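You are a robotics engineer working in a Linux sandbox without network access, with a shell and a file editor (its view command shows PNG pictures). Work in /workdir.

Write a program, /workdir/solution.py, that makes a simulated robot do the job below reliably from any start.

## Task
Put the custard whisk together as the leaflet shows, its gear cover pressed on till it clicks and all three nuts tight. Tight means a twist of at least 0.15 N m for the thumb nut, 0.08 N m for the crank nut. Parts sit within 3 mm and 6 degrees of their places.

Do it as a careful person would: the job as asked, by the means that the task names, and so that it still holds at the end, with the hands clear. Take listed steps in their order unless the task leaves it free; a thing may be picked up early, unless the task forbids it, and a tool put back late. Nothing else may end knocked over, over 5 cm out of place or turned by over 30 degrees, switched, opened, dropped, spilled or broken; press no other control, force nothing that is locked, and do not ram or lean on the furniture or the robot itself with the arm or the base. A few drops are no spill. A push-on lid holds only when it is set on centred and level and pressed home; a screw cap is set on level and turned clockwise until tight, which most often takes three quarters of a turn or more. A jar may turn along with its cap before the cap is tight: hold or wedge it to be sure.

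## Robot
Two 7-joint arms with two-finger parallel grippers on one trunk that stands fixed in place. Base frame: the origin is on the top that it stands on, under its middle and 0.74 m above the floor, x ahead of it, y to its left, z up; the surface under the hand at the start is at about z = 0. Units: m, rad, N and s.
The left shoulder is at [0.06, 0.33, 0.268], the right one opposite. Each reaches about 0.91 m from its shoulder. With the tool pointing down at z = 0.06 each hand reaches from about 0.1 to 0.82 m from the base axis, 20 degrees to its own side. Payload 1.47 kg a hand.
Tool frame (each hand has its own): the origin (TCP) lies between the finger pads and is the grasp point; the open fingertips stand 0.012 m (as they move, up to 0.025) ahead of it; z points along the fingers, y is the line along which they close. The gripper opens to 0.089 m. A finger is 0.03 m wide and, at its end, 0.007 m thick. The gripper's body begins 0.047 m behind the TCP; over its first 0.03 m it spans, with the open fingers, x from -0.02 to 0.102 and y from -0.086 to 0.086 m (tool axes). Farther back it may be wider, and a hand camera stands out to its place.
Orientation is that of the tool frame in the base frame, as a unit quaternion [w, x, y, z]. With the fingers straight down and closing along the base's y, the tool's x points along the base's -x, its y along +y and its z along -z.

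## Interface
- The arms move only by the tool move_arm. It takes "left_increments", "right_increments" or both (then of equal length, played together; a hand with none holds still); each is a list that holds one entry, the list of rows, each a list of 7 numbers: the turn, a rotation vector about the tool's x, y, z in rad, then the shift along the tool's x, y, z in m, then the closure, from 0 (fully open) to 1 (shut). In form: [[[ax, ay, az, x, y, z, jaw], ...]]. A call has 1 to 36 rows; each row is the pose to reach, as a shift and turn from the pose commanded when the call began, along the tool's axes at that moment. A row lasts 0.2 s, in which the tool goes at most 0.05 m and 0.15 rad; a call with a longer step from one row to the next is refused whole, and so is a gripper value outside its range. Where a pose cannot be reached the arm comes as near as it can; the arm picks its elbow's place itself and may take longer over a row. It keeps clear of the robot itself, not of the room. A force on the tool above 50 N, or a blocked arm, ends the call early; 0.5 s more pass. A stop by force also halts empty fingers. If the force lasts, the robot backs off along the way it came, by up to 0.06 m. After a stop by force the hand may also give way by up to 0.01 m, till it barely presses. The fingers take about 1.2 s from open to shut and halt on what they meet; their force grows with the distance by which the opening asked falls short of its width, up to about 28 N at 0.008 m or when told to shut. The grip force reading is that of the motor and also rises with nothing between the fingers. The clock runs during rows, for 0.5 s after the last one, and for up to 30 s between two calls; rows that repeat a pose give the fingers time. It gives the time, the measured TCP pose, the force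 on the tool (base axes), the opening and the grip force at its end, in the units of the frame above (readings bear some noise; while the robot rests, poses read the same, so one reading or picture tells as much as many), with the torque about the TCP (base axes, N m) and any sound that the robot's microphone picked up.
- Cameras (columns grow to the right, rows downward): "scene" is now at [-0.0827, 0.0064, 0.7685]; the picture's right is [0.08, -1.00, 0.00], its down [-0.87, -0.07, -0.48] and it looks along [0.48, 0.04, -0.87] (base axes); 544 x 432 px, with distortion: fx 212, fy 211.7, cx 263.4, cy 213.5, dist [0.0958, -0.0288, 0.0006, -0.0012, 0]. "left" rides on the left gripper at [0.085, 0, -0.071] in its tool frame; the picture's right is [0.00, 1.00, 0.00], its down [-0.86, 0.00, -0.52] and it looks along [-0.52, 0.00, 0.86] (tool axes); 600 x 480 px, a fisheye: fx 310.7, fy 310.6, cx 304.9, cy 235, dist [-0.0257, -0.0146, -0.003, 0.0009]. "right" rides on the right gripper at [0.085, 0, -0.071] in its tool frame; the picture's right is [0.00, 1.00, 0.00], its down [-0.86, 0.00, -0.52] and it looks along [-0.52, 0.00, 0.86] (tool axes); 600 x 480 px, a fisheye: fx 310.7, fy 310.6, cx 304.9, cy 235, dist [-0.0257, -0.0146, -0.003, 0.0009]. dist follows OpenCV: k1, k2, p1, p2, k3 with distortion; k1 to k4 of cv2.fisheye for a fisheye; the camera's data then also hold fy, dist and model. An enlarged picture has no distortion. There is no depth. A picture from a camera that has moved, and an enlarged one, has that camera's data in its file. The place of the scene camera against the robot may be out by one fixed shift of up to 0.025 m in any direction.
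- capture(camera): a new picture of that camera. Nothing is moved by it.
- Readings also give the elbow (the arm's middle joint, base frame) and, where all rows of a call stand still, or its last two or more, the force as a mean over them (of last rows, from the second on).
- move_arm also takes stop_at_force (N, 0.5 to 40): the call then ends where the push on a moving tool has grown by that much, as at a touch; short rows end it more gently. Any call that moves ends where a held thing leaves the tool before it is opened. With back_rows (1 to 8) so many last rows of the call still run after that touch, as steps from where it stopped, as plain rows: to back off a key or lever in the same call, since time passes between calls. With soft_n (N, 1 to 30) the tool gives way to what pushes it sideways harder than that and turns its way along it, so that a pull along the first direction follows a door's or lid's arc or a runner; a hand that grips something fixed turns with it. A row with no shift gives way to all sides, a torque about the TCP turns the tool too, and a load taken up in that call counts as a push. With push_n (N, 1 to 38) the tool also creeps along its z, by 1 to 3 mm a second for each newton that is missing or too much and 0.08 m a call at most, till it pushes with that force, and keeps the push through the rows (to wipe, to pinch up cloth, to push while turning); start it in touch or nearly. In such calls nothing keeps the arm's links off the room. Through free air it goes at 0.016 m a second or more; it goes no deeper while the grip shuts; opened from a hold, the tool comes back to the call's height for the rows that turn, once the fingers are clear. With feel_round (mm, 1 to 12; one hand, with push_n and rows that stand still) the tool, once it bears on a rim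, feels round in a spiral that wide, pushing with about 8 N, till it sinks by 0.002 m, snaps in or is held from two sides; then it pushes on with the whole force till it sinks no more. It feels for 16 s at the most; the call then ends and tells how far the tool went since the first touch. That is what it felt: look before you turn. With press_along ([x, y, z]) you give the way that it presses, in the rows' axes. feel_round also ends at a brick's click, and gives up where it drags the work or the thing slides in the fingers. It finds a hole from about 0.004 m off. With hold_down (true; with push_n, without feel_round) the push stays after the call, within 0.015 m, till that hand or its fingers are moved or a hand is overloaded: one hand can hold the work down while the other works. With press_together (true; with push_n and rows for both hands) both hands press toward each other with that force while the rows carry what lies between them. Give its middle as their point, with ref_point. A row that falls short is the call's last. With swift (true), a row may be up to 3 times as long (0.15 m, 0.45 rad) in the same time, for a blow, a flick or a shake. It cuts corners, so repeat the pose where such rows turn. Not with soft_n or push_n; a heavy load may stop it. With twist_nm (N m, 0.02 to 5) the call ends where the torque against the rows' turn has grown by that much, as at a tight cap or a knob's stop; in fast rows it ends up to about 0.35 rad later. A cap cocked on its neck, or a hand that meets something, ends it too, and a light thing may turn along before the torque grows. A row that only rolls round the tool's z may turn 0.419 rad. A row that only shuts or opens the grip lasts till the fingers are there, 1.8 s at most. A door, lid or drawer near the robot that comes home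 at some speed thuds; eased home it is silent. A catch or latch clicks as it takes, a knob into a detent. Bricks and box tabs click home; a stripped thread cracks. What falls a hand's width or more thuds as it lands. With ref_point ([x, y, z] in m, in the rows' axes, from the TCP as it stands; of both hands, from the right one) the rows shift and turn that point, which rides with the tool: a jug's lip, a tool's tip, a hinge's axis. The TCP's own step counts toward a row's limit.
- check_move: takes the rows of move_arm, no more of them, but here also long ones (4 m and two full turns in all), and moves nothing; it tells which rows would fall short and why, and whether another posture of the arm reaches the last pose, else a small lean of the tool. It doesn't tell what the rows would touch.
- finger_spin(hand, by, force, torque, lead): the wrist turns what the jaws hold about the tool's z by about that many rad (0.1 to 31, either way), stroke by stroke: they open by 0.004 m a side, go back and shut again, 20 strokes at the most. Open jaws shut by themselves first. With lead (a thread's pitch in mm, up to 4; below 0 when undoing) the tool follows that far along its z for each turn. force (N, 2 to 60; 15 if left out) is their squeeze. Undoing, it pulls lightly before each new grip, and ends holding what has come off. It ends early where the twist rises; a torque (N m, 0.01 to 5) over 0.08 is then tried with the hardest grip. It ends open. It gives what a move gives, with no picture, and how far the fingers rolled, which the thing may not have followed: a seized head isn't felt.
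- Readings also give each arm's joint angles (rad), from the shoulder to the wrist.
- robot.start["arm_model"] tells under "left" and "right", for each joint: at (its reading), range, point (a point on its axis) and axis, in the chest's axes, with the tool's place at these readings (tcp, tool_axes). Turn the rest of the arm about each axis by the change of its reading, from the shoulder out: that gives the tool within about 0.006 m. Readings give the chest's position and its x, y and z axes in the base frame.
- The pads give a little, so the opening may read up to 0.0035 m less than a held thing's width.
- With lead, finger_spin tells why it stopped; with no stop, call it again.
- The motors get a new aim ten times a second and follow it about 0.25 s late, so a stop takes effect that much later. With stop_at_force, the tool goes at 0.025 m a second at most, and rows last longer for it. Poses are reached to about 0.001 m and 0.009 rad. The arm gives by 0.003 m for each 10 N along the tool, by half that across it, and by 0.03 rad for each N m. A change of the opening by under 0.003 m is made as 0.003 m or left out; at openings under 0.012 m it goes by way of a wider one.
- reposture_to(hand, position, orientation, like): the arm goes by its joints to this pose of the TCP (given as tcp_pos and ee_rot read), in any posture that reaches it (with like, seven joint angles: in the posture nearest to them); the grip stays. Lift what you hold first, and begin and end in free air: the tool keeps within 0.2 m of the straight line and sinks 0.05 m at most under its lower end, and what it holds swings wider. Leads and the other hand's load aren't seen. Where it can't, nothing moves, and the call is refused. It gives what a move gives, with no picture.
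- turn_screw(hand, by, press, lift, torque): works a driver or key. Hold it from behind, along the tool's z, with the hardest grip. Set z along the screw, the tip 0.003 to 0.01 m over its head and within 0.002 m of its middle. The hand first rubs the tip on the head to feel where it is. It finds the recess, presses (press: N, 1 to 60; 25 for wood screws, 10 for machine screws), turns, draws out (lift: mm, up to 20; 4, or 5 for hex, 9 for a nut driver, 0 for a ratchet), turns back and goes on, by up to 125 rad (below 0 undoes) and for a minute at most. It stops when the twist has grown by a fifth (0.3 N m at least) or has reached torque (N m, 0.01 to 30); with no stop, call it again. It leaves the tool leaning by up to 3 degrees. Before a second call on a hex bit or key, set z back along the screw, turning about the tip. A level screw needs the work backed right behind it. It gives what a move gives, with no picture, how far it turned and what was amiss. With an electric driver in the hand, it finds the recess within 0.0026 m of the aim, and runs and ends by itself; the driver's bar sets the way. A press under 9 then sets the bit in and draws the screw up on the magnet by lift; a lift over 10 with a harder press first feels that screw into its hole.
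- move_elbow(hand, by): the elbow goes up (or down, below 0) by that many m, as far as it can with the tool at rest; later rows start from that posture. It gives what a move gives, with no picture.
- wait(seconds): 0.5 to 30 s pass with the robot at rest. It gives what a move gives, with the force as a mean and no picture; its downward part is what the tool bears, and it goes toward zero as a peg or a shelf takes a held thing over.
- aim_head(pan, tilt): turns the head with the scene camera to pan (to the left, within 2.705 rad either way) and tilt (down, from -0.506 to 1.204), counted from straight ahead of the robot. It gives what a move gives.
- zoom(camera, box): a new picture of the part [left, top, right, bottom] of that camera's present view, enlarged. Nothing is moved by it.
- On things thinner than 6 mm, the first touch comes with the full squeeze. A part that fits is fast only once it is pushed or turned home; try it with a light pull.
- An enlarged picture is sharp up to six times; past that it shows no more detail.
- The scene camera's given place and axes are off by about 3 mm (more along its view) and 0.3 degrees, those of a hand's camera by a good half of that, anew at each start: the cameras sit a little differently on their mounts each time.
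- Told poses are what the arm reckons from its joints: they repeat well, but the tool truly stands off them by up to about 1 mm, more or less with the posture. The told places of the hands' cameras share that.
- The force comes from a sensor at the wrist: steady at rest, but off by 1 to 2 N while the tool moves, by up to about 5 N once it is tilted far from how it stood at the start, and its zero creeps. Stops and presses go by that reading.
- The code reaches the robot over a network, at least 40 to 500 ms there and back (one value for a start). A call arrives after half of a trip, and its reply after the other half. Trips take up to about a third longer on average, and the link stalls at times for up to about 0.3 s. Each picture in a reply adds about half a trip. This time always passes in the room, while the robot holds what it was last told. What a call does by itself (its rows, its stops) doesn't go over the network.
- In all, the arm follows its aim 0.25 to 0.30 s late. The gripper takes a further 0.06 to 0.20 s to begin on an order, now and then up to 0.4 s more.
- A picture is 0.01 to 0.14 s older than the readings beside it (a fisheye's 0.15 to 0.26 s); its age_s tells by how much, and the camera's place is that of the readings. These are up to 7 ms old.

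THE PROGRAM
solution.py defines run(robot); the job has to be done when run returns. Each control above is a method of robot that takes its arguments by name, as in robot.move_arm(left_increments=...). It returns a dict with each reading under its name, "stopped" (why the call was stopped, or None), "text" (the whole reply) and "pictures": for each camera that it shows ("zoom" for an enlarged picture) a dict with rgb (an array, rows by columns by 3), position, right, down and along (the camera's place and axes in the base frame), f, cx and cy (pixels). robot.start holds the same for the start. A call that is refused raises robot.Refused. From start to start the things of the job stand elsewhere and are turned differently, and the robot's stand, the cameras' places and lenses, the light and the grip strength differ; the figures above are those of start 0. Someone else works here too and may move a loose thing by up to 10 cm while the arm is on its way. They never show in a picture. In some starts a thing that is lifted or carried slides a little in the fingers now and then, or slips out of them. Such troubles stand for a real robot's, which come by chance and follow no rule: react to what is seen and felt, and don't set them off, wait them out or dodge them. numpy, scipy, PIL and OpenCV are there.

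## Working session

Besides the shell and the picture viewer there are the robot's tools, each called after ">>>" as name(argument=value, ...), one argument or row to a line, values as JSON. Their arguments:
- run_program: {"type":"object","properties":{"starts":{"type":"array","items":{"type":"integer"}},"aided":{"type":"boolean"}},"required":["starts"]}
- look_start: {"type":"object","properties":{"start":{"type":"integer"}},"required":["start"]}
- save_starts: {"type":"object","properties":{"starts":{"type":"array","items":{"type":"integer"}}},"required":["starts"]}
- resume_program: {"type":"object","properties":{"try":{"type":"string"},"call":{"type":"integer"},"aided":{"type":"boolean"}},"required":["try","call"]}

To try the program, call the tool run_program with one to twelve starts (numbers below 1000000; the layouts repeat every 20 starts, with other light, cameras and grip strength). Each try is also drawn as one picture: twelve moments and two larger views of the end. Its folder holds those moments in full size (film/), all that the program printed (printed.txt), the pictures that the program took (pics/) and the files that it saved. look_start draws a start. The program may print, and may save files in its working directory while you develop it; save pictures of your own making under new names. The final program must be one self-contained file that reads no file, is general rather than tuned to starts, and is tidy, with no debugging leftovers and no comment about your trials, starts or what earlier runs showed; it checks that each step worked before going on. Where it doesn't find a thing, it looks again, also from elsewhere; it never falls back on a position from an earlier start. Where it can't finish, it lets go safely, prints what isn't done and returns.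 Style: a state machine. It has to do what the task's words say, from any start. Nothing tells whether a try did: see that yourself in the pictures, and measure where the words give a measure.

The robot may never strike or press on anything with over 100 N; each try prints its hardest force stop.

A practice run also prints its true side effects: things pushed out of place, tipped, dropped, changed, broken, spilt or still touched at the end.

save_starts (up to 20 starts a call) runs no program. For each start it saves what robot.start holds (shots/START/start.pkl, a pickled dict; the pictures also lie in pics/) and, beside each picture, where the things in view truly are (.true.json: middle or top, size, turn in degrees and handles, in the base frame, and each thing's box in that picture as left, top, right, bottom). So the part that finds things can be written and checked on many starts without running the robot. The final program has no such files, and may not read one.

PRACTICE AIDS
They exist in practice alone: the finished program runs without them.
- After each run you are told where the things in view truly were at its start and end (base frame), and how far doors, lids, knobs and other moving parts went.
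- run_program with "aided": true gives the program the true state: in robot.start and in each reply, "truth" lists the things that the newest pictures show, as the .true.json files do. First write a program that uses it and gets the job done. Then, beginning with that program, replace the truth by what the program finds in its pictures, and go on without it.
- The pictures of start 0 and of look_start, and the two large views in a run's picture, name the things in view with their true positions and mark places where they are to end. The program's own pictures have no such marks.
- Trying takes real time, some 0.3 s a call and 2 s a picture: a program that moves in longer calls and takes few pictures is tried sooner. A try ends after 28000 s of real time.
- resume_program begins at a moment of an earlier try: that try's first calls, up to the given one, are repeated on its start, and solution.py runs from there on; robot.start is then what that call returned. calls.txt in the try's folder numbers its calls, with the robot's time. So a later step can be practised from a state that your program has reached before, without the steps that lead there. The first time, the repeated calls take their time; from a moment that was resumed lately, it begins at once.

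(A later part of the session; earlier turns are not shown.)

```bash
cd /workdir && cat dev/p4_table.py
```

```text
# ---------------------------------------------------------------------------------------------
# What is known of the table, and finding things on it
# ---------------------------------------------------------------------------------------------

CELL = 3 * MM
GRID = np.dstack([*np.meshgrid(np.arange(-0.06, 0.75, CELL), np.arange(-0.66, 0.72, CELL), indexing="ij"), np.zeros((270, 460))])
LEVEL = ((30 * MM, 30 * MM, 0.7 * MM), (0.2 * DEG, 0.2 * DEG, 10 * DEG))


@dataclass(eq=False)
class Thing:
    kind: str
    pose: np.ndarray
    score: float = 1.0
    seat: np.ndarray = None
    looks: list = field(default_factory=list)

    @property
    def shape(self):
        return SHAPES[self.kind]

    @property
    def middle(self):
        return apply(self.pose, self.shape.middle)

    @property
    def corners(self):
        return apply(self.pose, self.shape.corners)


def mosaic(views, tint, height, hiders=()):
    """A tint over the grid at some height, as the mean of the views, and where any view shows the grid."""
    total, weight = np.zeros((2, *GRID.shape[:2]), np.float32)
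    for view in views:
        pixels, depth = view.project(GRID + EZ * height)
        pixels = np.where(depth[..., None] > 0.01, pixels, -9).astype(np.float32)
        free = 1 - cv2.dilate(view.silhouette([*view.blockers, *hiders]), np.ones((9, 9))).astype(np.float32)
        seen = cv2.remap(free, pixels, None, cv2.INTER_NEAREST)
        seen *= (unit(view.eye - GRID)[..., 2] ** 8).astype(np.float32)
        total += seen * cv2.remap(view.tint(tint), pixels, None, cv2.INTER_LINEAR)
        weight += seen
    return total / (weight + 1e-9), weight > 0


def sweep(layers, yaws):
    """Level poses, best first, at which outlines (mm) cover the most of their evidence maps."""
    reach = int(max(np.abs(outline).max() for _, outlines in layers for outline, _ in outlines) * 1.42 * MM / CELL) + 1
    best, best_yaw = np.full(GRID.shape[:2], -np.inf), np.zeros(GRID.shape[:2])
    for yaw in yaws:
        score = 0
        for evidence, outlines in layers:
            kernel = np.zeros((2 * reach + 1,) * 2, np.float32)
            for outline, weight in outlines:
                cv2.fillConvexPoly(kernel, (apply(spin(yaw), outline)[:, 1::-1] * MM / CELL + reach + 0.5).astype(np.int32), weight)
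            score = score + cv2.filter2D(evidence, -1, kernel, borderType=cv2.BORDER_CONSTANT)
        best_yaw[score > best] = yaw
        best = np.maximum(best, score)
    return [shift(GRID[cell]) @ spin(best_yaw[cell]) for cell in peaks(best, 0.12, 0)]


def peaks(score, apart, least):
    """The cells that top all within some distance, the highest first; a faint slope settles ties."""
    score = score + np.linspace(-1e-4, 0, score.size).reshape(score.shape)
    size = 2 * int(apart / CELL) + 1
    cells = np.argwhere((score > least) & (score >= cv2.dilate(score, np.ones((size, size)))))
    return sorted(map(tuple, cells), key=lambda cell: -score[cell])


def matches(kind, site, floor, view, slack, keep):
    """The poses near a site, lying on that floor, whose edges best match the view."""
    shape = SHAPES[kind]
    cell = max(shape.radius / 42, 0.6 * MM)
    span = int(slack / cell)
    size = 2 * (int(1.25 * shape.radius / cell) + span + 2)
    local = view.aimed(site, size / 2 * cell, size)
    tensor = cv2.GaussianBlur(local.tensor(0.7), (0, 0), 0.6)
    strengths = [np.maximum(edge_strength(tensor, np.cos(a), np.sin(a)), 0) for a in np.arange(12) * np.pi / 12]
    clear = [cv2.GaussianBlur(cv2.dilate(s / (s + 0.03), np.ones((3, 3))), (0, 0), 0.8) for s in strengths]
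    windows = np.lib.stride_tricks.sliding_window_view(np.float32(clear), (2 * span + 1,) * 2, (1, 2))
    found = []
    for rest in KINDS[kind].rests:
        height = floor - apply(rest, shape.corners - shape.middle)[:, 2].min()
        middle = local.on_plane(local.centre, height)
        points, tangents, weights = shape.template(unit(view.eye - middle) @ rest[:3, :3])
        pixels, normals, _ = edge_normals(local, middle + apply(rest, points), apply(rest, tangents))
        columns, rows = np.clip(np.rint(pixels).astype(int) - span, 0, size - 2 * span - 1).T
        bins = np.rint(np.arctan2(normals[:, 1], normals[:, 0]) * 12 / np.pi).astype(int) % 12
        score = np.tensordot(np.float32(weights), windows[bins, rows, columns], 1)
        row, column = np.unravel_index(score.argmax(), score.shape)
        middle = local.on_plane(local.centre + [column - span, row - span], height)
        found.append((score.max(), shift(middle) @ rest @ shift(-shape.middle)))
    chosen = []
    for _, pose in sorted(found, key=lambda item: -item[0]):
        if all(angle_between(pose[:3, 2], other[:3, 2]) > 12 * DEG
               or norm(apply(pose, shape.middle) - apply(other, shape.middle)) > 6 * MM for other in chosen):
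            chosen.append(pose)
        if len(chosen) == keep:
            break
    return chosen


def tint_share(kind, pose, view):
    """How well the colours inside a part's outline suit it, from 0 to 1."""
    shape = SHAPES[kind]
    pixels = view.project(apply(pose, shape.core))[0]
    columns, rows = pixels[view.sees(apply(pose, shape.core))].astype(int).T
    if len(rows) == 0:
        return 0.0
    if kind == "beater":
        return 1 - float(np.mean(view.tint("red")[rows, columns]))
    tints = {"small gear": ["ivory"], "cover": ["blue", "ivory"]}.get(kind, [KINDS[kind].tint])
    return float(np.max([view.tint(tint)[rows, columns] for tint in tints], axis=0).mean())


class Table:
    def __init__(self, arms):
        self.things = [Thing("arm base", shift(arm.kinematics.shoulder * [1, 1, 0])) for arm in arms]
        self.things.append(Thing("mast", np.eye(4)))
        self.gone = []

    def forget(self, thing):
        """A thing is not there after all; what looks like it at that place is to be doubted."""
        self.things.remove(thing)
        self.gone.append(thing)

    def all(self, *kinds):
        return [thing for thing in self.things if thing.kind in kinds]

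    def missing(self, kind):
        return KINDS[kind].count - len(self.all(kind))

    def but(self, one):
        return [thing for thing in self.things if thing is not one]

    def loose(self, *kinds):
        return [thing for thing in self.all(*kinds) if thing.seat is None]

    def hiders(self, *but):
        return [(thing.shape, thing.pose) for thing in self.things
                if thing not in but and thing.kind not in ("board", "block", "wall")]

    @property
    def jar(self):
        return self.all("jar")[0]

    @property
    def fitted(self):
        return [thing for thing in self.things if thing.seat is not None]

    def move_jar(self, pose):
        self.jar.pose = pose
        for thing in self.fitted:
            thing.pose = pose @ thing.seat

    def whisk(self):
        """The jar and what is mounted on it, as one shape."""
        return joined([(self.jar.shape, np.eye(4)), *((thing.shape, thing.seat) for thing in self.fitted
                                                      if thing.kind in ("bridge", "thumb nut", "cover"))])

    def levelled(self, kind, pose):
        """The pose made exactly level, if the part lies flat as nearly as can be seen."""
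        shape = SHAPES[kind]
        up = EZ * np.sign(pose[2, 2])
        if angle_between(pose[:3, 2], up) * np.ptp(shape.corners[:, :2], axis=0).max() > 2.5 * MM:
            return pose
        middle = apply(pose, shape.middle)
        return shift(middle) @ turn(swing(pose[:3, 2], up)) @ shift(-middle) @ pose

    def allow_for(self, thing):
        """The wall is taken to stand close behind the leaflet; a part that has rolled farther shows that it does not."""
        wall = self.all("wall")[0]
        wall.pose[0, 3] = max(wall.pose[0, 3], thing.corners[:, 0].max() + MM)

    def floor(self, point):
        """The height of the table or board under a point."""
        boards = [board for board in self.all("board", "block") if (np.abs(
            apply(inverse(board.pose), point) - board.shape.middle) < board.shape.corners.max(0))[:2].all()]
        return max([board.corners[:, 2].max() for board in boards], default=0.0)

    def find_fixtures(self, views):
        if not self.all("leaflet"):
            self.find_leaflet(views)
        self.find_jar(views)
        if not self.all("block"):
            self.things = [thing for thing in self.things if thing.kind != "board"]
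            self.find_boards(views)

    def best_level(self, kind, shape, poses, views, reach, least):
        """The best fit of a shape that stands level, from any of these poses."""
        views = [view.behind(self.hiders(*self.all(kind), *self.fitted)) for view in views]
        fits = [fit_edges(shape, pose, facing(views, shape, pose, 3), reach, LEVEL, play=MM) for pose in poses]
        fit = max(fits, key=lambda fit: fit.score, default=None)
        if fit is None or fit.score < least:
            raise Trouble(f"the {kind} is not to be seen")
        note(kind, fit)  # DEV
        return fit.pose

    def add_level(self, kind, poses, views, reach, least):
        self.things.append(Thing(kind, self.best_level(kind, SHAPES[kind], poses, views, reach, least)))
        return self.things[-1]

    def find_leaflet(self, views):
        """By its two red drawings of the finished whisk, and the print above them."""
        layers = []
        for height, y0, y1 in ((42, -176, -72), (58, -27, 71)):
            x = height / np.tan(62 * DEG)
            layers.append((mosaic(views, "red", height * MM, self.hiders())[0],
                           [(rectangle(x - 24, x + 24, y0 - 20, y1 + 20, 0), -0.5), (rectangle(x - 9, x + 9, y0, y1, 0), 1)]))
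        layers.append((mosaic(views, "busy", 0.115, self.hiders())[0], [(rectangle(50, 72, -200, 200, 0), 0.25)]))
        poses = [pose @ spin(yaw * DEG) for pose in sweep(layers, np.arange(-12, 13, 2) * DEG)[:2] for yaw in (-2, 2)]
        leaflet = self.add_level("leaflet", poses, views, 10 * MM, 0.12)
        self.things.append(Thing("wall", shift(EX * (leaflet.pose[0, 3] + 0.2))))

    def find_jar(self, views):
        """By its red rim and lugs, and the bridge once that is on."""
        red, _ = mosaic(views, "red", LUG_TOP * MM, self.hiders(*self.all("jar"), *self.fitted))
        outlines = [(circle(112, 0), -0.3), (rectangle(-102, 102, -14, 14, 0), 1), (circle(71, 0), 1), (circle(60, 0), -0.5)]
        outlines += [(rectangle(-105, 105, -29, 29, 0), 1) for thing in self.fitted if thing.kind == "bridge"]
        poses = sweep([(red, outlines)], np.arange(0, 180, 5) * DEG)[:2]
        if not self.all("jar"):
            self.add_level("jar", poses, views, 8 * MM, 0.15)
            return
        before = yaw_of(self.jar.pose)
        poses = [placed(spin(before + wrap(yaw_of(pose) - before, np.pi)), pose[:3, 3]) for pose in poses]
        self.move_jar(self.best_level("jar", self.whisk(), [self.jar.pose, *poses], views, 8 * MM, 0.15))

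    def find_boards(self, views):
        wood, seen = mosaic(views, "wood", 10 * MM, self.hiders())
        outlines = [(rectangle(-135, 135, -150, 150, 0), -1), (rectangle(-120, 120, -135, 135, 0), 1)]
        poses = sweep([(wood - 0.3 * seen, outlines)], np.arange(-90, 90, 3) * DEG)
        boards = [self.add_level("board", poses[k:k + 1], views, 8 * MM, 0.1) for k in (0, 1)]
        self.add_level("block", [board.pose @ spin(yaw) @ shift([-0.05, 0.06, 0.01]) for board in boards
                                 for yaw in (0, np.pi)], views, 3 * MM, 0.05)

    def measure(self, kind, pose, views, reach, *but):
        """A loose part's fit in the views, scored by its edges and its colour."""
        shape = SHAPES[kind]
        views = facing([view.behind(self.hiders(*but)) for view in views], shape, pose, 2)
        sure_of_depth = len(views) > 1 or norm(views[0].eye - pose[:3, 3]) < 0.3
        fit = fit_edges(shape, pose, views, reach, ((6 * MM, 6 * MM, 6 * MM if sure_of_depth else MM), 15 * DEG),
                        play=0.7 * MM, most=400)
        fit.scores *= min(1.0, 0.3 + 1.1 * max(tint_share(kind, fit.pose, view) for view in views))
        fit.scores *= min(1.0, max(share_seen(shape, fit.pose, view) for view in views) / 0.7)
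        fit.scores *= 1.0 if apply(fit.pose, shape.corners)[:, 2].min() > -9 * MM else 0.5
        return fit

    def identify(self, kind, site, level, views, tries, *but):
        """Fits of a part near a site, however it lies on the table or at a level of the whisk; the best comes first."""
        shape = SHAPES[kind]
        view = facing([view.behind(self.hiders(*but)) for view in views], shape, shift(site - shape.middle), 1)[0]
        poses = matches(kind, site, level or min(self.floor(site), 10 * MM), view, KINDS[kind].slack, tries)
        fits = [self.measure(kind, pose, views, 2.5 * MM + shape.radius / 20, *but) for pose in poses]
        return sorted(fits, key=lambda fit: -fit.support)

    def examine(self, thing, view):
        """The best fit of a part in a picture from close by; middling fits are jolted, lest they be stuck."""
        def refined(pose):
            return self.measure(kind, self.measure(kind, pose, [view], 3 * MM, thing).pose, [view], 1.2 * MM, thing)

        kind, middle, chance = thing.kind, shift(thing.shape.middle), np.random.default_rng(0)
        lowest = thing.corners[:, 2].min()
        found = self.identify(kind, thing.middle, lowest * (lowest > 40 * MM), [view], 40 if "nut" in kind else 16, thing)[:5]
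        fits = [refined(thing.pose), max((refined(fit.pose) for fit in found), key=lambda fit: fit.support)]
        for k in (0, 1) * (30 if kind == "beater" else 6):
            if not 0.6 * KINDS[kind].sure < max(fit.score for fit in fits) < KINDS[kind].sure + 0.1:
                break
            jolt = shift(chance.normal(0, 2 * MM, 3)) @ turn(chance.normal(0, (5 * DEG, 5 * DEG, 25 * DEG)))
            fits[k] = max(fits[k], refined(fits[k].pose @ middle @ jolt @ inverse(middle)), key=lambda fit: fit.score)
        return max(fits, key=lambda fit: fit.support)

    def candidates(self, kind, views, area, level=0.0):
        """Fits of a part where its colour shows within an area of the grid, on the table or at a level of the whisk."""
        traits = KINDS[kind]
        height = level + (25 * MM if kind in ("beater", "crank", "cover") else 18 * MM)
        under = self.all("jar", "bridge", "cover") if level else []
        evidence, _ = mosaic(views, traits.tint, height, self.hiders(*under))
        if kind == "cover":  # upside down on wood, it looks grey rather than blue
            wooden = sum((np.abs(apply(inverse(board.pose), GRID)[..., :2]) < 0.11).all(2) for board in self.all("board"))
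            evidence = np.maximum(evidence, 0.6 * wooden * mosaic(views, "ivory", height, self.hiders())[0])
        evidence = cv2.GaussianBlur(evidence * area, (0, 0), traits.spread / CELL)
        cells = peaks(evidence, 1.5 * traits.spread, 0.04)[:self.missing(kind) + (4 if traits.tint == "busy" else 2)]
        return [self.identify(kind, GRID[cell] + EZ * height, level, views, 4)[0] for cell in cells]

    def find(self, kind, views, least=0.1, near=None):
        """Looks on the table for the missing parts of a kind, everywhere or near a point."""
        x, y = self.all("leaflet")[0].pose[:2, 3]
        area = (GRID[..., 0] < x + 0.2) & (np.abs(GRID[..., 1] - y) < 0.6)
        if near is not None:
            area &= np.linalg.norm((GRID - near)[..., :2], axis=2) < 0.16 + SHAPES[kind].radius
        if self.missing(kind):
            self.adopt(kind, self.candidates(kind, views, area), least)

    def find_on_whisk(self, kind, view):
        """Looks for a part that has fallen into the jar or across its rim, or onto what is mounted on it."""
        area = np.linalg.norm(GRID[..., :2] - self.jar.pose[:2, 3], axis=2) < 0.105
        levels = {"beater": (5, 66), "bridge": (85,)}.get(kind, (94, 114))
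        self.adopt(kind, [fit for level in levels for fit in self.candidates(kind, [view], area, level * MM)], KINDS[kind].sure)

    def adopt(self, kind, fits, least):
        """Takes the best of these fits for the missing parts."""
        for fit in fits:
            fit.scores *= 0.7 ** sum(thing.kind == kind and norm(apply(fit.pose, thing.shape.middle) - thing.middle) < 25 * MM
                                     for thing in self.gone)
        for fit in sorted(fits, key=lambda fit: -fit.score):
            thing = Thing(kind, fit.pose, fit.score)
            note(kind, fit)  # DEV
            if fit.score > least and self.missing(kind) and all(
                    norm(thing.middle - other.middle) > 20 * MM for other in self.all(kind)):
                self.things.append(thing)


def keyed(kind, pose, view, turns, play=0.3 * MM):
    """The fit of a part's square or hexagon, from whichever of these turns (degrees) suits the view best."""
    return max((fit_edges(KEYS[kind], pose @ spin(angle * DEG), [view], 3 * play, (play, (0.1 * DEG, 0.1 * DEG, 3 * DEG)),
                          pose[:3, :3], most=200) for angle in turns), key=lambda fit: fit.score)


def phased(kind, pose, view):
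    """A gear looks the same turned by a tooth, but for its key: the pose turned so that this fits too."""
    pitch = {"small gear": 30, "large gear": 20}.get(kind)
    if pitch is None:
        return pose
    turned = rotvec_of(inverse(pose) @ keyed(kind, pose, view, (0, pitch, -pitch)).pose)[2]
    return pose @ spin(round(turned / DEG / pitch) * pitch * DEG)


def right_way_up(pose, view):
    """The cover looks the same turned over, but for its hole: of those two poses, the one at which this fits too."""
    middle = shift(SHAPES["cover"].middle)
    over = pose @ middle @ turn(EY * np.pi) @ inverse(middle)
    as_it_is, turned = (keyed("cover", option, view, (0,), MM).score for option in (pose, over))
    note("hole %.2f %.2f" % (as_it_is, turned), Fit(pose, np.zeros(1), 0, 0))  # DEV
    return over if turned > as_it_is + 0.1 else pose


def held_fit(kind, tool, grip, width, view):
    """A held part's fit, tried from places to which it may have slid (mm), swung or rolled (degrees) from a grip.

    A beater shows little of its place along the line of sight, so it must fit much better to count as moved."""
    if kind == "beater":
        moves = [np.zeros(4), *np.diag([4, 5, 2, 25]), *np.diag([-4, -5, -2, -25])]
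        loose, doubt, enough = ((2 * MM, 0.5 * MM, 0.2 * MM), (1.2 * DEG, 0.25 * DEG, 8 * DEG)), 30, 0.5
    else:
        moves = itertools.product((0, 5, -5), (0, 5, -5, 10), (0, 12, -12), (0,))
        loose, doubt, enough = ((3 * MM, 0.5 * MM, 2 * MM), (0.7 * DEG, 4 * DEG, 2 * DEG)), 4, KINDS[kind].sure
    lean = np.arctan2(grip[0, 2], grip[2, 2]) if kind == "beater" else 0.0
    pads, found = tool @ shift(EZ * (tip_reach(width) - 8 * MM)) @ turn(EY * lean), []
    for x, z, pitch, roll in moves:
        pose = pads @ shift([x * MM, 0, z * MM]) @ turn(EY * pitch * DEG) @ inverse(pads) @ tool @ grip @ spin(roll * DEG)
        for reach in (4 * MM, 1.2 * MM):
            fit = fit_edges(SHAPES[kind], pose, [view], reach, loose, pads[:3, :3], least=0.1)
            pose = fit.pose
        found.append((fit.score - doubt * norm((pose - tool @ grip)[:3, 3]), fit))
        if found[0][0] > enough:
            break
    return max(found, key=lambda item: item[0])[1]


def share_seen(shape, pose, view):
    return float(view.sees(apply(pose, shape.points[::max(1, len(shape.points) // 40)])).mean())


def facing(views, shape, pose, count):
    """The views that show a thing best."""
    merits = [share_seen(shape, pose, view) ** 2 / norm(apply(pose, shape.middle) - view.eye) for view in views]
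    order = np.argsort(merits)[::-1][:count]
    return [views[k] for k in order if merits[k] >= 0.25 * merits[order[0]]]


def note(*a): pass  # DEV
```

```bash
cd /workdir && cat dev/p5_plan.py
```

```text
# ---------------------------------------------------------------------------------------------
# Room for the hand, and ways through it
# ---------------------------------------------------------------------------------------------

FLOOR_GAP = 2 * MM


def clearance(things, pose, opening, load=None, floor=True):
    """How near the hand, and points that ride with it, come to the table and these things (up to 30 mm)."""
    opening = round(opening / MM)
    boxes = hand_boxes(opening) * MM
    points = apply(pose, hand_points(opening) if load is None else np.vstack([hand_points(opening), load]))
    least = min(30 * MM, points[:, 2].min()) if floor else 30 * MM
    for thing in things:
        shape, local = thing.shape, inverse(thing.pose)
        if norm(thing.middle - pose[:3, 3] + 0.08 * pose[:3, 2]) > shape.radius + 0.24:
            continue
        skin = apply(inverse(pose) @ thing.pose, shape.skin)
        skin = skin[(np.abs(skin - [0.03, 0, -0.11]) < [0.11, 0.115, 0.17]).all(1), None]
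        if len(skin):
            beyond = np.maximum(boxes[:, ::2] - skin, skin - boxes[:, 1::2])
            least = min(least, (np.linalg.norm(np.maximum(beyond, 0), axis=2) + np.minimum(beyond.max(2), 0)).min())
        near = points[np.linalg.norm(points - thing.middle, axis=1) < shape.radius + 20 * MM]
        if len(near):
            least = min(least, shape.distance(apply(local, near)))
    return float(least)


def forearm(arm, joints):
    """Points along the arm from its elbow to its wrist, which is the last but one."""
    points = arm.kinematics.chain(joints)[1]
    return np.vstack([np.linspace(points[3], points[5], 5), (points[5] + points[6]) / 2])


def arm_clearance(things, spine):
    """How near the wrist and forearm come to the table and the tall things on it."""
    least = spine[:, 2].min()
    for thing in things:
        if thing.kind in ("leaflet", "wall", "jar", "beater"):
            least = min(least, thing.shape.distance(apply(inverse(thing.pose), spine)))
    return least - 0.06


def crowding(arm, pose, spine):
    """How far the hand and the forearm come into the room that the robot keeps round its arms' bases and its mast."""
    hand, base = apply(pose, hand_points(60))[:, :2], arm.kinematics.shoulder[:2]
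    posts = ((base, 0.075, 0), (base * [1, -1], 0.135, 0.21), ((-0.05, 0), 0.06, 0.17))
    return sum(max(0.0, for_hand - np.linalg.norm(hand - post, axis=1).min(),
                   for_arm - np.linalg.norm(spine[:, :2] - post, axis=1).min()) for post, for_hand, for_arm in posts)


def strain(things, arm, pose):
    """How awkward a pose is for the arm; infinite where it cannot take it."""
    if any(np.divide(gap_between(pose, other), (60 * MM, 20 * DEG)).max() < 1 for other in arm.refused):
        return np.inf
    joints = arm.kinematics.posture(pose)
    margin = arm.kinematics.margin(joints)
    if margin < 0.07:
        return np.inf
    spine = forearm(arm, joints)
    reach = norm(spine[-2] - arm.kinematics.shoulder)
    if reach > 0.635 or arm_clearance(things, spine) < 10 * MM:
        return np.inf
    return 0.12 / margin + 0.15 / max(abs(joints[5]), 0.05) + 30 * max(0.0, reach - 0.56) + 70 * crowding(arm, pose, spine)


def backed(pose, distance):
    return pose @ shift(-EZ * distance)


def raised(pose, height):
    return shift(EZ * height) @ pose


def ways(arm, start, goal):
    """Paths to the goal: direct if it is close by, else over the top, rolling the wrist either way round."""
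    shoulder = arm.kinematics.shoulder
    if norm((goal - start)[:2, 3]) < 0.09 and gap_between(start, goal)[1] < 50 * DEG:
        yield glide(start, goal, 0.03)
    points = np.vstack([hand_points(30), arm.burden])
    for floor, inward in ((0.125, 0), (0.18, 0), (0.23, 0), (0.16, 0.4)):
        first, last = (raised(pose, max(0.0, floor - apply(pose, points)[:, 2].min())) for pose in (start, goal))
        hub = shoulder + 0.3 * unit(((first + last)[:3, 3] / 2 - shoulder) * [1, 1, 0])
        hub[2] = max(first[2, 3], last[2, 3])
        first = shift(inward * (hub - first[:3, 3])) @ first
        for roll in (0, 3.8, -3.8):
            for middle in (glide(first, last, roll=roll), glide(first, last, roll=roll, round_about=shoulder),
                           glide(first, placed(first, hub)) + glide(placed(first, hub), placed(last, hub), roll=roll)
                           + glide(placed(last, hub), last)):
                yield glide(start, first, 0.03) + middle + glide(last, goal, 0.03)


def tightness(things, arm, path):
    """How far the arm is likely to come near its limits along a path, in sum; infinite if it would meet something."""
    joints, total = arm.kinematics.posture(arm.pose), 0.0
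    joints = arm.joints if joints is None else np.r_[joints[:6], arm.joints[6] + wrap(joints[6] - arm.joints[6])]
    for pose in path[::-2][::-1]:
        moved = arm.kinematics.follow(pose, joints, 6)
        if moved is None:
            total += 1.0
            continue
        joints, spine = moved, forearm(arm, moved)
        if arm_clearance(things, spine) < 0:
            return np.inf
        total += max(0.0, 0.12 - arm.kinematics.margin(joints))
    return total


def clear_ways(table, arm, goal):
    """Paths to a pose that are clear for the hand and its load; those that may be too tight for the arm come last."""
    def is_clear(path):
        return all(clearance(things, pose, opening, load) > least for pose in path)

    def doorway(pose):
        """The pose itself, or one near it if something hangs over it, from which the way up is clear."""
        doors = [pose, backed(pose, 50 * MM), *(shift(step) @ pose for step in circle(50 * MM, 10 * MM, 8))]
        return next((door for door in doors if is_clear(
            glide(pose, door, 10 * MM) + glide(door, raised(door, 90 * MM), 10 * MM))), pose)

    def detours():
        out, back_in = doorway(start), doorway(goal)
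        if out is not start or back_in is not goal:
            yield from (glide(start, out, 0.02) + path + glide(back_in, goal, 0.02) for path in ways(arm, out, back_in))

    things, start, load, opening = table.but(arm.load), arm.pose, arm.burden, max(arm.opening, arm.asked)
    least = min(15 * MM, *(clearance(things, pose, opening, load) - 2 * MM for pose in (start, goal)))
    doubtful = []
    for path in itertools.chain(ways(arm, start, goal), detours()):
        if is_clear(path):
            tight = tightness(things, arm, path)
            if tight == 0:
                yield path
            elif tight < np.inf:
                doubtful.append((tight, path))
    yield from (path for _, path in sorted(doubtful, key=lambda item: item[0])[:10])


def route(table, arm, goal, then=()):
    """The first clear path to a pose from which the arm can go on through some more; or None."""
    arm.hopeless = False
    for path in clear_ways(table, arm, goal):
        if arm.reaches(path, then):
            return path + [goal]
        if arm.hopeless:
            break
    return None


def unwinding(things, arm):
    """Tracks of the joints to their natural posture that have room all round, the straightest first."""
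    def room(joints):
        pose, spine = arm.kinematics.chain(joints)[0], forearm(arm, joints)
        return min(clearance(things, pose, WIDEST, arm.burden), arm_clearance(things, spine),
                   25 * MM - crowding(arm, pose, spine), 25 * MM + arm.kinematics.margin(joints))

    natural, chance = np.array([-0.7, -0.7, 0, 2.7, 0, 1.1, 0]), np.random.default_rng(0)
    least = room(arm.joints) - 3 * MM
    for spread in np.linspace(0, 1, 150):
        shares = np.linspace(0, 1, 30)[1:, None]
        track = arm.joints + (natural - arm.joints) * shares + spread * chance.normal(size=7) * np.sin(np.pi * shares)
        if all(room(joints) > least for joints in track):
            yield track


def unwind(table, arm):
    """Takes an arm whose elbow has sunk, or whose wrist has turned over, back to its natural posture."""
    arm.feel(raised(arm.pose, max(0.0, 0.22 - arm.place[2])), 15, 10 * MM)
    for track in itertools.islice(unwinding(table.but(arm.load), arm), 3):
        with suppress(arm.robot.Refused):
            for joints in track[::-4][::-1]:
                arm.take_posture(joints)
            return


def travel(table, arm, goal, then=()):
    """Takes the hand to a pose from which it can go on through some more."""
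    path = route(table, arm, goal, then)
    if path is None and not arm.hopeless and max(abs(arm.joints[2]), abs(arm.joints[4])) > 1.0:
        unwind(table, arm)
        path = route(table, arm, goal, then)
    if path is None:
        arm.refused.append(goal)
        raise OutOfReach(f"the {arm.side} arm has no clear way")
    if len(path) < 7 and goal[2, 3] < arm.place[2]:
        arm.follow(path, stop_at_force=10)
    else:
        arm.follow(path)


# ---------------------------------------------------------------------------------------------
# Choosing how to take hold of a part
# ---------------------------------------------------------------------------------------------

@dataclass(eq=False)
class Pinch:
    """Where the pads may close on a part: they touch it along a line, a width apart, or up to some play less (mm).

    yaws: the sides (degrees) from which to come, if not from any. fits: the leans at which it serves for mounting."""
    line: np.ndarray
    width: float
    yaws: range = None
    fits: tuple = (0,)
    play: float = 4.5


def stretch(low, high, x=0.0):
    return np.linspace([x, 0, low], [x, 0, high], 12) * MM


ACROSS = range(0, 360, 180)
PINCHES = {
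    "beater": [Pinch(stretch(73, 92), 7.9, fits=range(0, 71, 10)), Pinch(stretch(1, 14), 7.9, fits=())],
    "bridge": [Pinch(stretch(19, 46), 8, range(0, 360, 30)), Pinch(stretch(1.5, 10), 58, ACROSS)],
    "thumb nut": [Pinch(stretch(4.5, 18), 24.7)],
    "crank nut": [Pinch(stretch(4.5, 16), 22.7)],
    "small gear": [Pinch(stretch(2, 11), 33.2, range(0, 360, 30))],
    "large gear": [Pinch(stretch(23.5, 34), 14, range(0, 360, 60)), Pinch(stretch(2, 11), 48.4, range(0, 360, 20), ())],
    "cover": [Pinch(stretch(7, 25), 58, ACROSS)],
    "crank": [Pinch(stretch(2, 12), 24.2, ACROSS), Pinch(stretch(18, 36, 54), 20.8, range(0, 360, 90), ()),
              Pinch(stretch(1, 7, 28), 12.6, ACROSS, ())],
}


@dataclass
class Grasp:
    """pose: the tool's in the part's frame before the fingers shut. grip: the part's in the tool's frame after."""
    pinch: Pinch
    aim: np.ndarray
    skew: float
    pose: np.ndarray
    grip: np.ndarray
    opening: float
    cost: float

    @property
    def width(self):
        return self.pinch.width * MM


STANDOFF, RETREAT, RELEASE = 40 * MM, 60 * MM, 9 * MM
UPRIGHT, ON_SIDE, AS_IT_IS = (0.0,), (np.pi / 2, -np.pi / 2), ()
# From what tilt (degrees) a part that is let go is sure to fall flat.
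RIGHTS_ITSELF = {"beater": 0, "cover": 0, "crank": 24, "small gear": 40, "large gear": 40}


def aims(thing, fitting):
    """Cost, pinch, tool's pose on the line of contact, and skew for each way to come at a part as it lies.

    With a skew, a thin shaft turns into line on the table as the fingers shut."""
    up = thing.pose[2, :3]
    for pinch in PINCHES[thing.kind]:
        yaws = np.radians(pinch.yaws) if pinch.yaws else np.arctan2(up[1], up[0]) + np.arange(24) * 15 * DEG
        pitches = {sign * pitch for pitch in (pinch.fits if fitting else range(0, 181, 10)) for sign in (1, -1)}
        skews = (0, 12 * DEG, -12 * DEG) if abs(up[2]) < 0.6 and pinch.width < 10 else (0,)
        for yaw, pitch in itertools.product(yaws, np.radians(sorted(pitches))):
            aim = tool_pose(pinch.line.mean(0), yaw, pitch)
            lean, slope = angle_between(up, -aim[:3, 2]), abs(np.arcsin(up @ aim[:3, 1]))
            if lean < 52 * DEG and slope < (8 * DEG if pitch and pinch.yaws is None else 30 * DEG):
                cost = lean + 2 * slope + PINCHES[thing.kind].index(pinch)
                yield from ((cost + 6 * abs(skew), pinch, aim, skew) for skew in skews)
                yield from ((cost + 1.2, pinch, aim @ shift(EX * side * 7 * MM), 0) for side in (1, -1))


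def bulk_aims(thing):
    """The same for a hold round the part's bulk, from any side; that serves only to move it."""
    skin = apply(thing.pose, thing.shape.skin)
    for yaw, pitch in itertools.product(np.radians(range(0, 360, 15)), np.radians([0, 20, -20, 40, -40])):
        tool = tool_pose(skin.mean(0), yaw, pitch)
        x, y, z = apply(inverse(tool), skin).T
        between = y[(np.abs(x) < 15 * MM) & (z < 5 * MM)]
        width = np.ptp(between) / MM
        if width < 68:
            aim = inverse(thing.pose) @ tool @ shift(EY * (between.min() + between.max()) / 2)
            pinch = Pinch(aim[:3, 3] + stretch(-5, 5) @ thing.pose[:3, :3], width, ACROSS, (), width - 3)
            for aside in (0, 8, -8):
                yield 1 + abs(pitch) + width / 30 + abs(aside) / 8, pinch, aim @ shift(EX * aside * MM), 0


def room_beside(things, pose, opening):
    """How near the hand comes to anything but the table and the boards on its way in to a grasp."""
    standing = [thing for thing in things if thing.kind != "board"]
    return min(clearance(standing, backed(pose, back), opening, floor=False) for back in (0, STANDOFF / 2, STANDOFF))


def roomy_grasp(others, thing, pinch, aim, skew):
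    """The grasp that goes as deep and opens as wide as there is room for, or None."""
    width, line = pinch.width * MM, pinch.line
    skewed = shift(aim[:3, 3]) @ turn(thing.pose[2, :3] * skew) @ shift(-aim[:3, 3])
    along = np.abs((line[-1] - line[0]) @ aim[:3, :3])
    deepest = along[2] / 2 + 5 * MM * unit(along)[0]
    for depth in np.arange(deepest, -4 * MM, -MM):
        held = backed(aim, tip_reach(width) - depth)
        x, _, z = apply(inverse(held), line).T
        contact = np.mean((np.abs(x) < 13 * MM) & (z < tip_reach(width) - 1.5 * MM))
        pose = thing.pose @ skewed @ held
        if contact < 0.45:
            return None
        if clearance(others, pose, width) > FLOOR_GAP:
            break
    for spare in (18 * MM, 12 * MM, 7 * MM):
        beside = room_beside(others, pose, width + spare)
        if beside > 2.5 * MM and clearance([*others, thing], pose, width + spare) > 0.8 * MM:
            cost = 1.5 * (1 - contact) + 30 * (18 * MM - spare) + 4 * MM / beside
            return Grasp(pinch, aim, skew, skewed @ held, inverse(held), width + spare, cost)
    return None


def refitted(table, thing, grasp, before):
    """The grasp made to suit a part that was thought to lie as before; on a round place, its roll is not followed."""
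    roll = 0.0 if grasp.pinch.yaws else rotvec_of(inverse(before) @ thing.pose)[2]
    return roomy_grasp(table.but(thing), thing, grasp.pinch, spin(-roll) @ grasp.aim, grasp.skew)


def best_pick(table, arms, thing, candidates, sequel):
    """The arm and grasp that best take a part, counting sequel(arm, grasp), the cost of what follows."""
    others = table.but(thing)
    options = []
    for (cost, pinch, aim, skew), arm in itertools.product(candidates, arms):
        pose = thing.pose @ aim
        outward = (pose[:3, 3] - arm.kinematics.shoulder) * [1, 1, 0]
        if norm(outward) < 0.78:
            cost += 2 * norm(outward) + 0.15 * angle_between(outward, pose[:3, 0])
            options.append((cost, arm, pinch, aim, skew))
    found, sequels = [], {}
    for cost, arm, pinch, aim, skew in sorted(options, key=lambda option: option[0])[:1200]:
        grasp = roomy_grasp(others, thing, pinch, aim, skew)
        if grasp:
            cost += grasp.cost + max(strain(others, arm, backed(thing.pose @ grasp.pose, back)) for back in (0, STANDOFF))
        if grasp and cost < np.inf:
            key = arm, grasp.grip[:3, 0 if pinch.yaws else 2:].round(4).tobytes()
            if key not in sequels:
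                sequels[key] = sequel(arm, grasp)
            if sequels[key] < np.inf:
                found.append((cost + sequels[key], arm, grasp))
        if len(found) == 12 or found and len(sequels) >= 10:
            break
    return min(found, key=lambda option: option[0])[1:] if found else None


def free_spots(table, thing, arm):
    """Flat places to put a part down, with the most room round them first."""
    others = [other for other in table.but(thing) if other.kind not in ("board", "wall")]
    shunned = [pose[:3, 3] for pose in arm.refused]
    outline = cKDTree(np.vstack([apply(other.pose, other.shape.skin) for other in others] + shunned)[:, :2])
    far, middle = table.all("leaflet")[0].pose[:2, 3]
    spots = []
    for x, y in itertools.product(np.arange(0.14, far + 0.05, 0.02), middle + np.arange(-0.5, 0.5, 0.02)):
        spot = np.array([x, y, 0.0])
        room = outline.query(spot[:2])[0] - thing.shape.radius
        distance = norm((spot - arm.kinematics.shoulder)[:2])
        if room > 15 * MM and 0.25 < distance < 0.56 and norm(spot[:2] - table.jar.pose[:2, 3]) > 0.1 and (
                x < far or abs(y - middle) > 0.22):
            floors = {table.floor(spot + point) for point in circle(thing.shape.radius + 8 * MM, 0, 8)}
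            if len(floors) == 1:
                spots.append((min(room, 0.09) - 0.08 * norm(spot - thing.middle), spot + EZ * floors.pop()))
    chosen = []
    for _, spot in sorted(spots, key=lambda item: -item[0]):
        if len(chosen) < 5 and all(norm(spot - other) > 0.07 for other in chosen):
            chosen.append(spot)
    return chosen


def better_tilts(thing):
    """How a part had best be put down: upright, or on its side if it cannot be turned so far."""
    far_over = tilt_of(thing.pose) > (45 if thing.kind == "beater" else 125) * DEG
    if thing.kind in ("beater", "thumb nut", "crank nut"):
        return [ON_SIDE, UPRIGHT] if far_over else [UPRIGHT, ON_SIDE]
    return [ON_SIDE] if far_over and thing.kind == "cover" else [UPRIGHT]


def attitudes(thing, grip, tilts, rough):
    """Costs and attitudes of the tool from which a held part comes to rest at one of these tilts."""
    axis = grip[:3, 2]
    if tilts == AS_IT_IS:
        yield 0.0, placed(thing.pose @ inverse(grip), np.zeros(3))
    shorts = np.radians(range(0, RIGHTS_ITSELF.get(thing.kind, 16) * (2 if rough else 1) + 1, 8))
    for tilt, short in itertools.product(tilts, shorts):
        pitch = wrap(np.arctan2(-axis[0], -axis[2]) + tilt)
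        pitch -= np.sign(pitch) * min(short, abs(pitch))
        if abs(pitch) < 67 * DEG and abs(axis[1]) < 0.3:
            yield 1.5 * abs(pitch) + 2 * short, tool_pose(np.zeros(3), 0, pitch)


def put_downs(thing, grip, spot, tilts, rough):
    """Costs and poses of the tool that leave a held part at a spot; if roughly, it may have to fall a little."""
    for cost, level in attitudes(thing, grip, tilts, rough):
        lowest = apply(level @ grip, thing.shape.corners)[:, 2].min()
        drop = max(0.0, lowest + 0.8 * MM - apply(level, hand_points(25))[:, 2].min())
        if drop < (14 if rough or angle_between(level[:3, 2], -EZ) < 10 * DEG else 4) * MM:
            middle = apply(level @ grip, thing.shape.middle)
            level = shift([-middle[0], -middle[1], drop - lowest]) @ level
            for yaw in np.arange(12) * 30 * DEG:
                yield cost + drop / (5 * MM), shift(spot) @ spin(yaw) @ level


def retake_cost(things, arm, thing, pose):
    """How awkward a part would be to take again: from above, or leaning over its head if it lies."""
    up = pose[:3, 2]
    point, lying = apply(pose, PINCHES[thing.kind][0].line.mean(0)), abs(up[2]) < 0.6
    toward = np.arctan2(up[1], up[0]) if lying else yaw_of(pose)
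    tools = [backed(tool_pose(point, toward + yaw, sign * lying * 25 * DEG), 28 * MM) for yaw, sign in ((0, -1), (np.pi, 1))]
    return min(5.0, *(strain(things, arm, tool) + 10 * MM / max(clearance(things, tool, 45 * MM, floor=False), 1e-6)
                      for tool in tools))


def plan_put_down(table, arm, thing, grip, opening, manners, spots):
    """The cost and the tool's pose of the best way to put a part down, in the first of these manners that will do."""
    others = table.but(thing)
    beside = [other for other in others if other.kind != "board"]
    for (rank, manner), spot in itertools.product(enumerate(manners), spots):
        options = []
        for cost, pose in sorted(put_downs(thing, grip, spot, *manner), key=lambda item: item[0])[:24]:
            room = clearance(beside, raised(pose, 12 * MM), opening, apply(grip, thing.shape.corners))
            if room > 10 * MM and clearance(others, pose, opening) > 0.5 * MM:
                cost += max(strain(others, arm, pose), strain(others, arm, backed(pose, STANDOFF)))
                options.append((cost + 5 * rank + retake_cost(beside, arm, thing, pose @ grip), pose))
        best = min(options, key=lambda item: item[0], default=(np.inf, None))
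        if best[0] < np.inf:
            return best
    return np.inf, None
```

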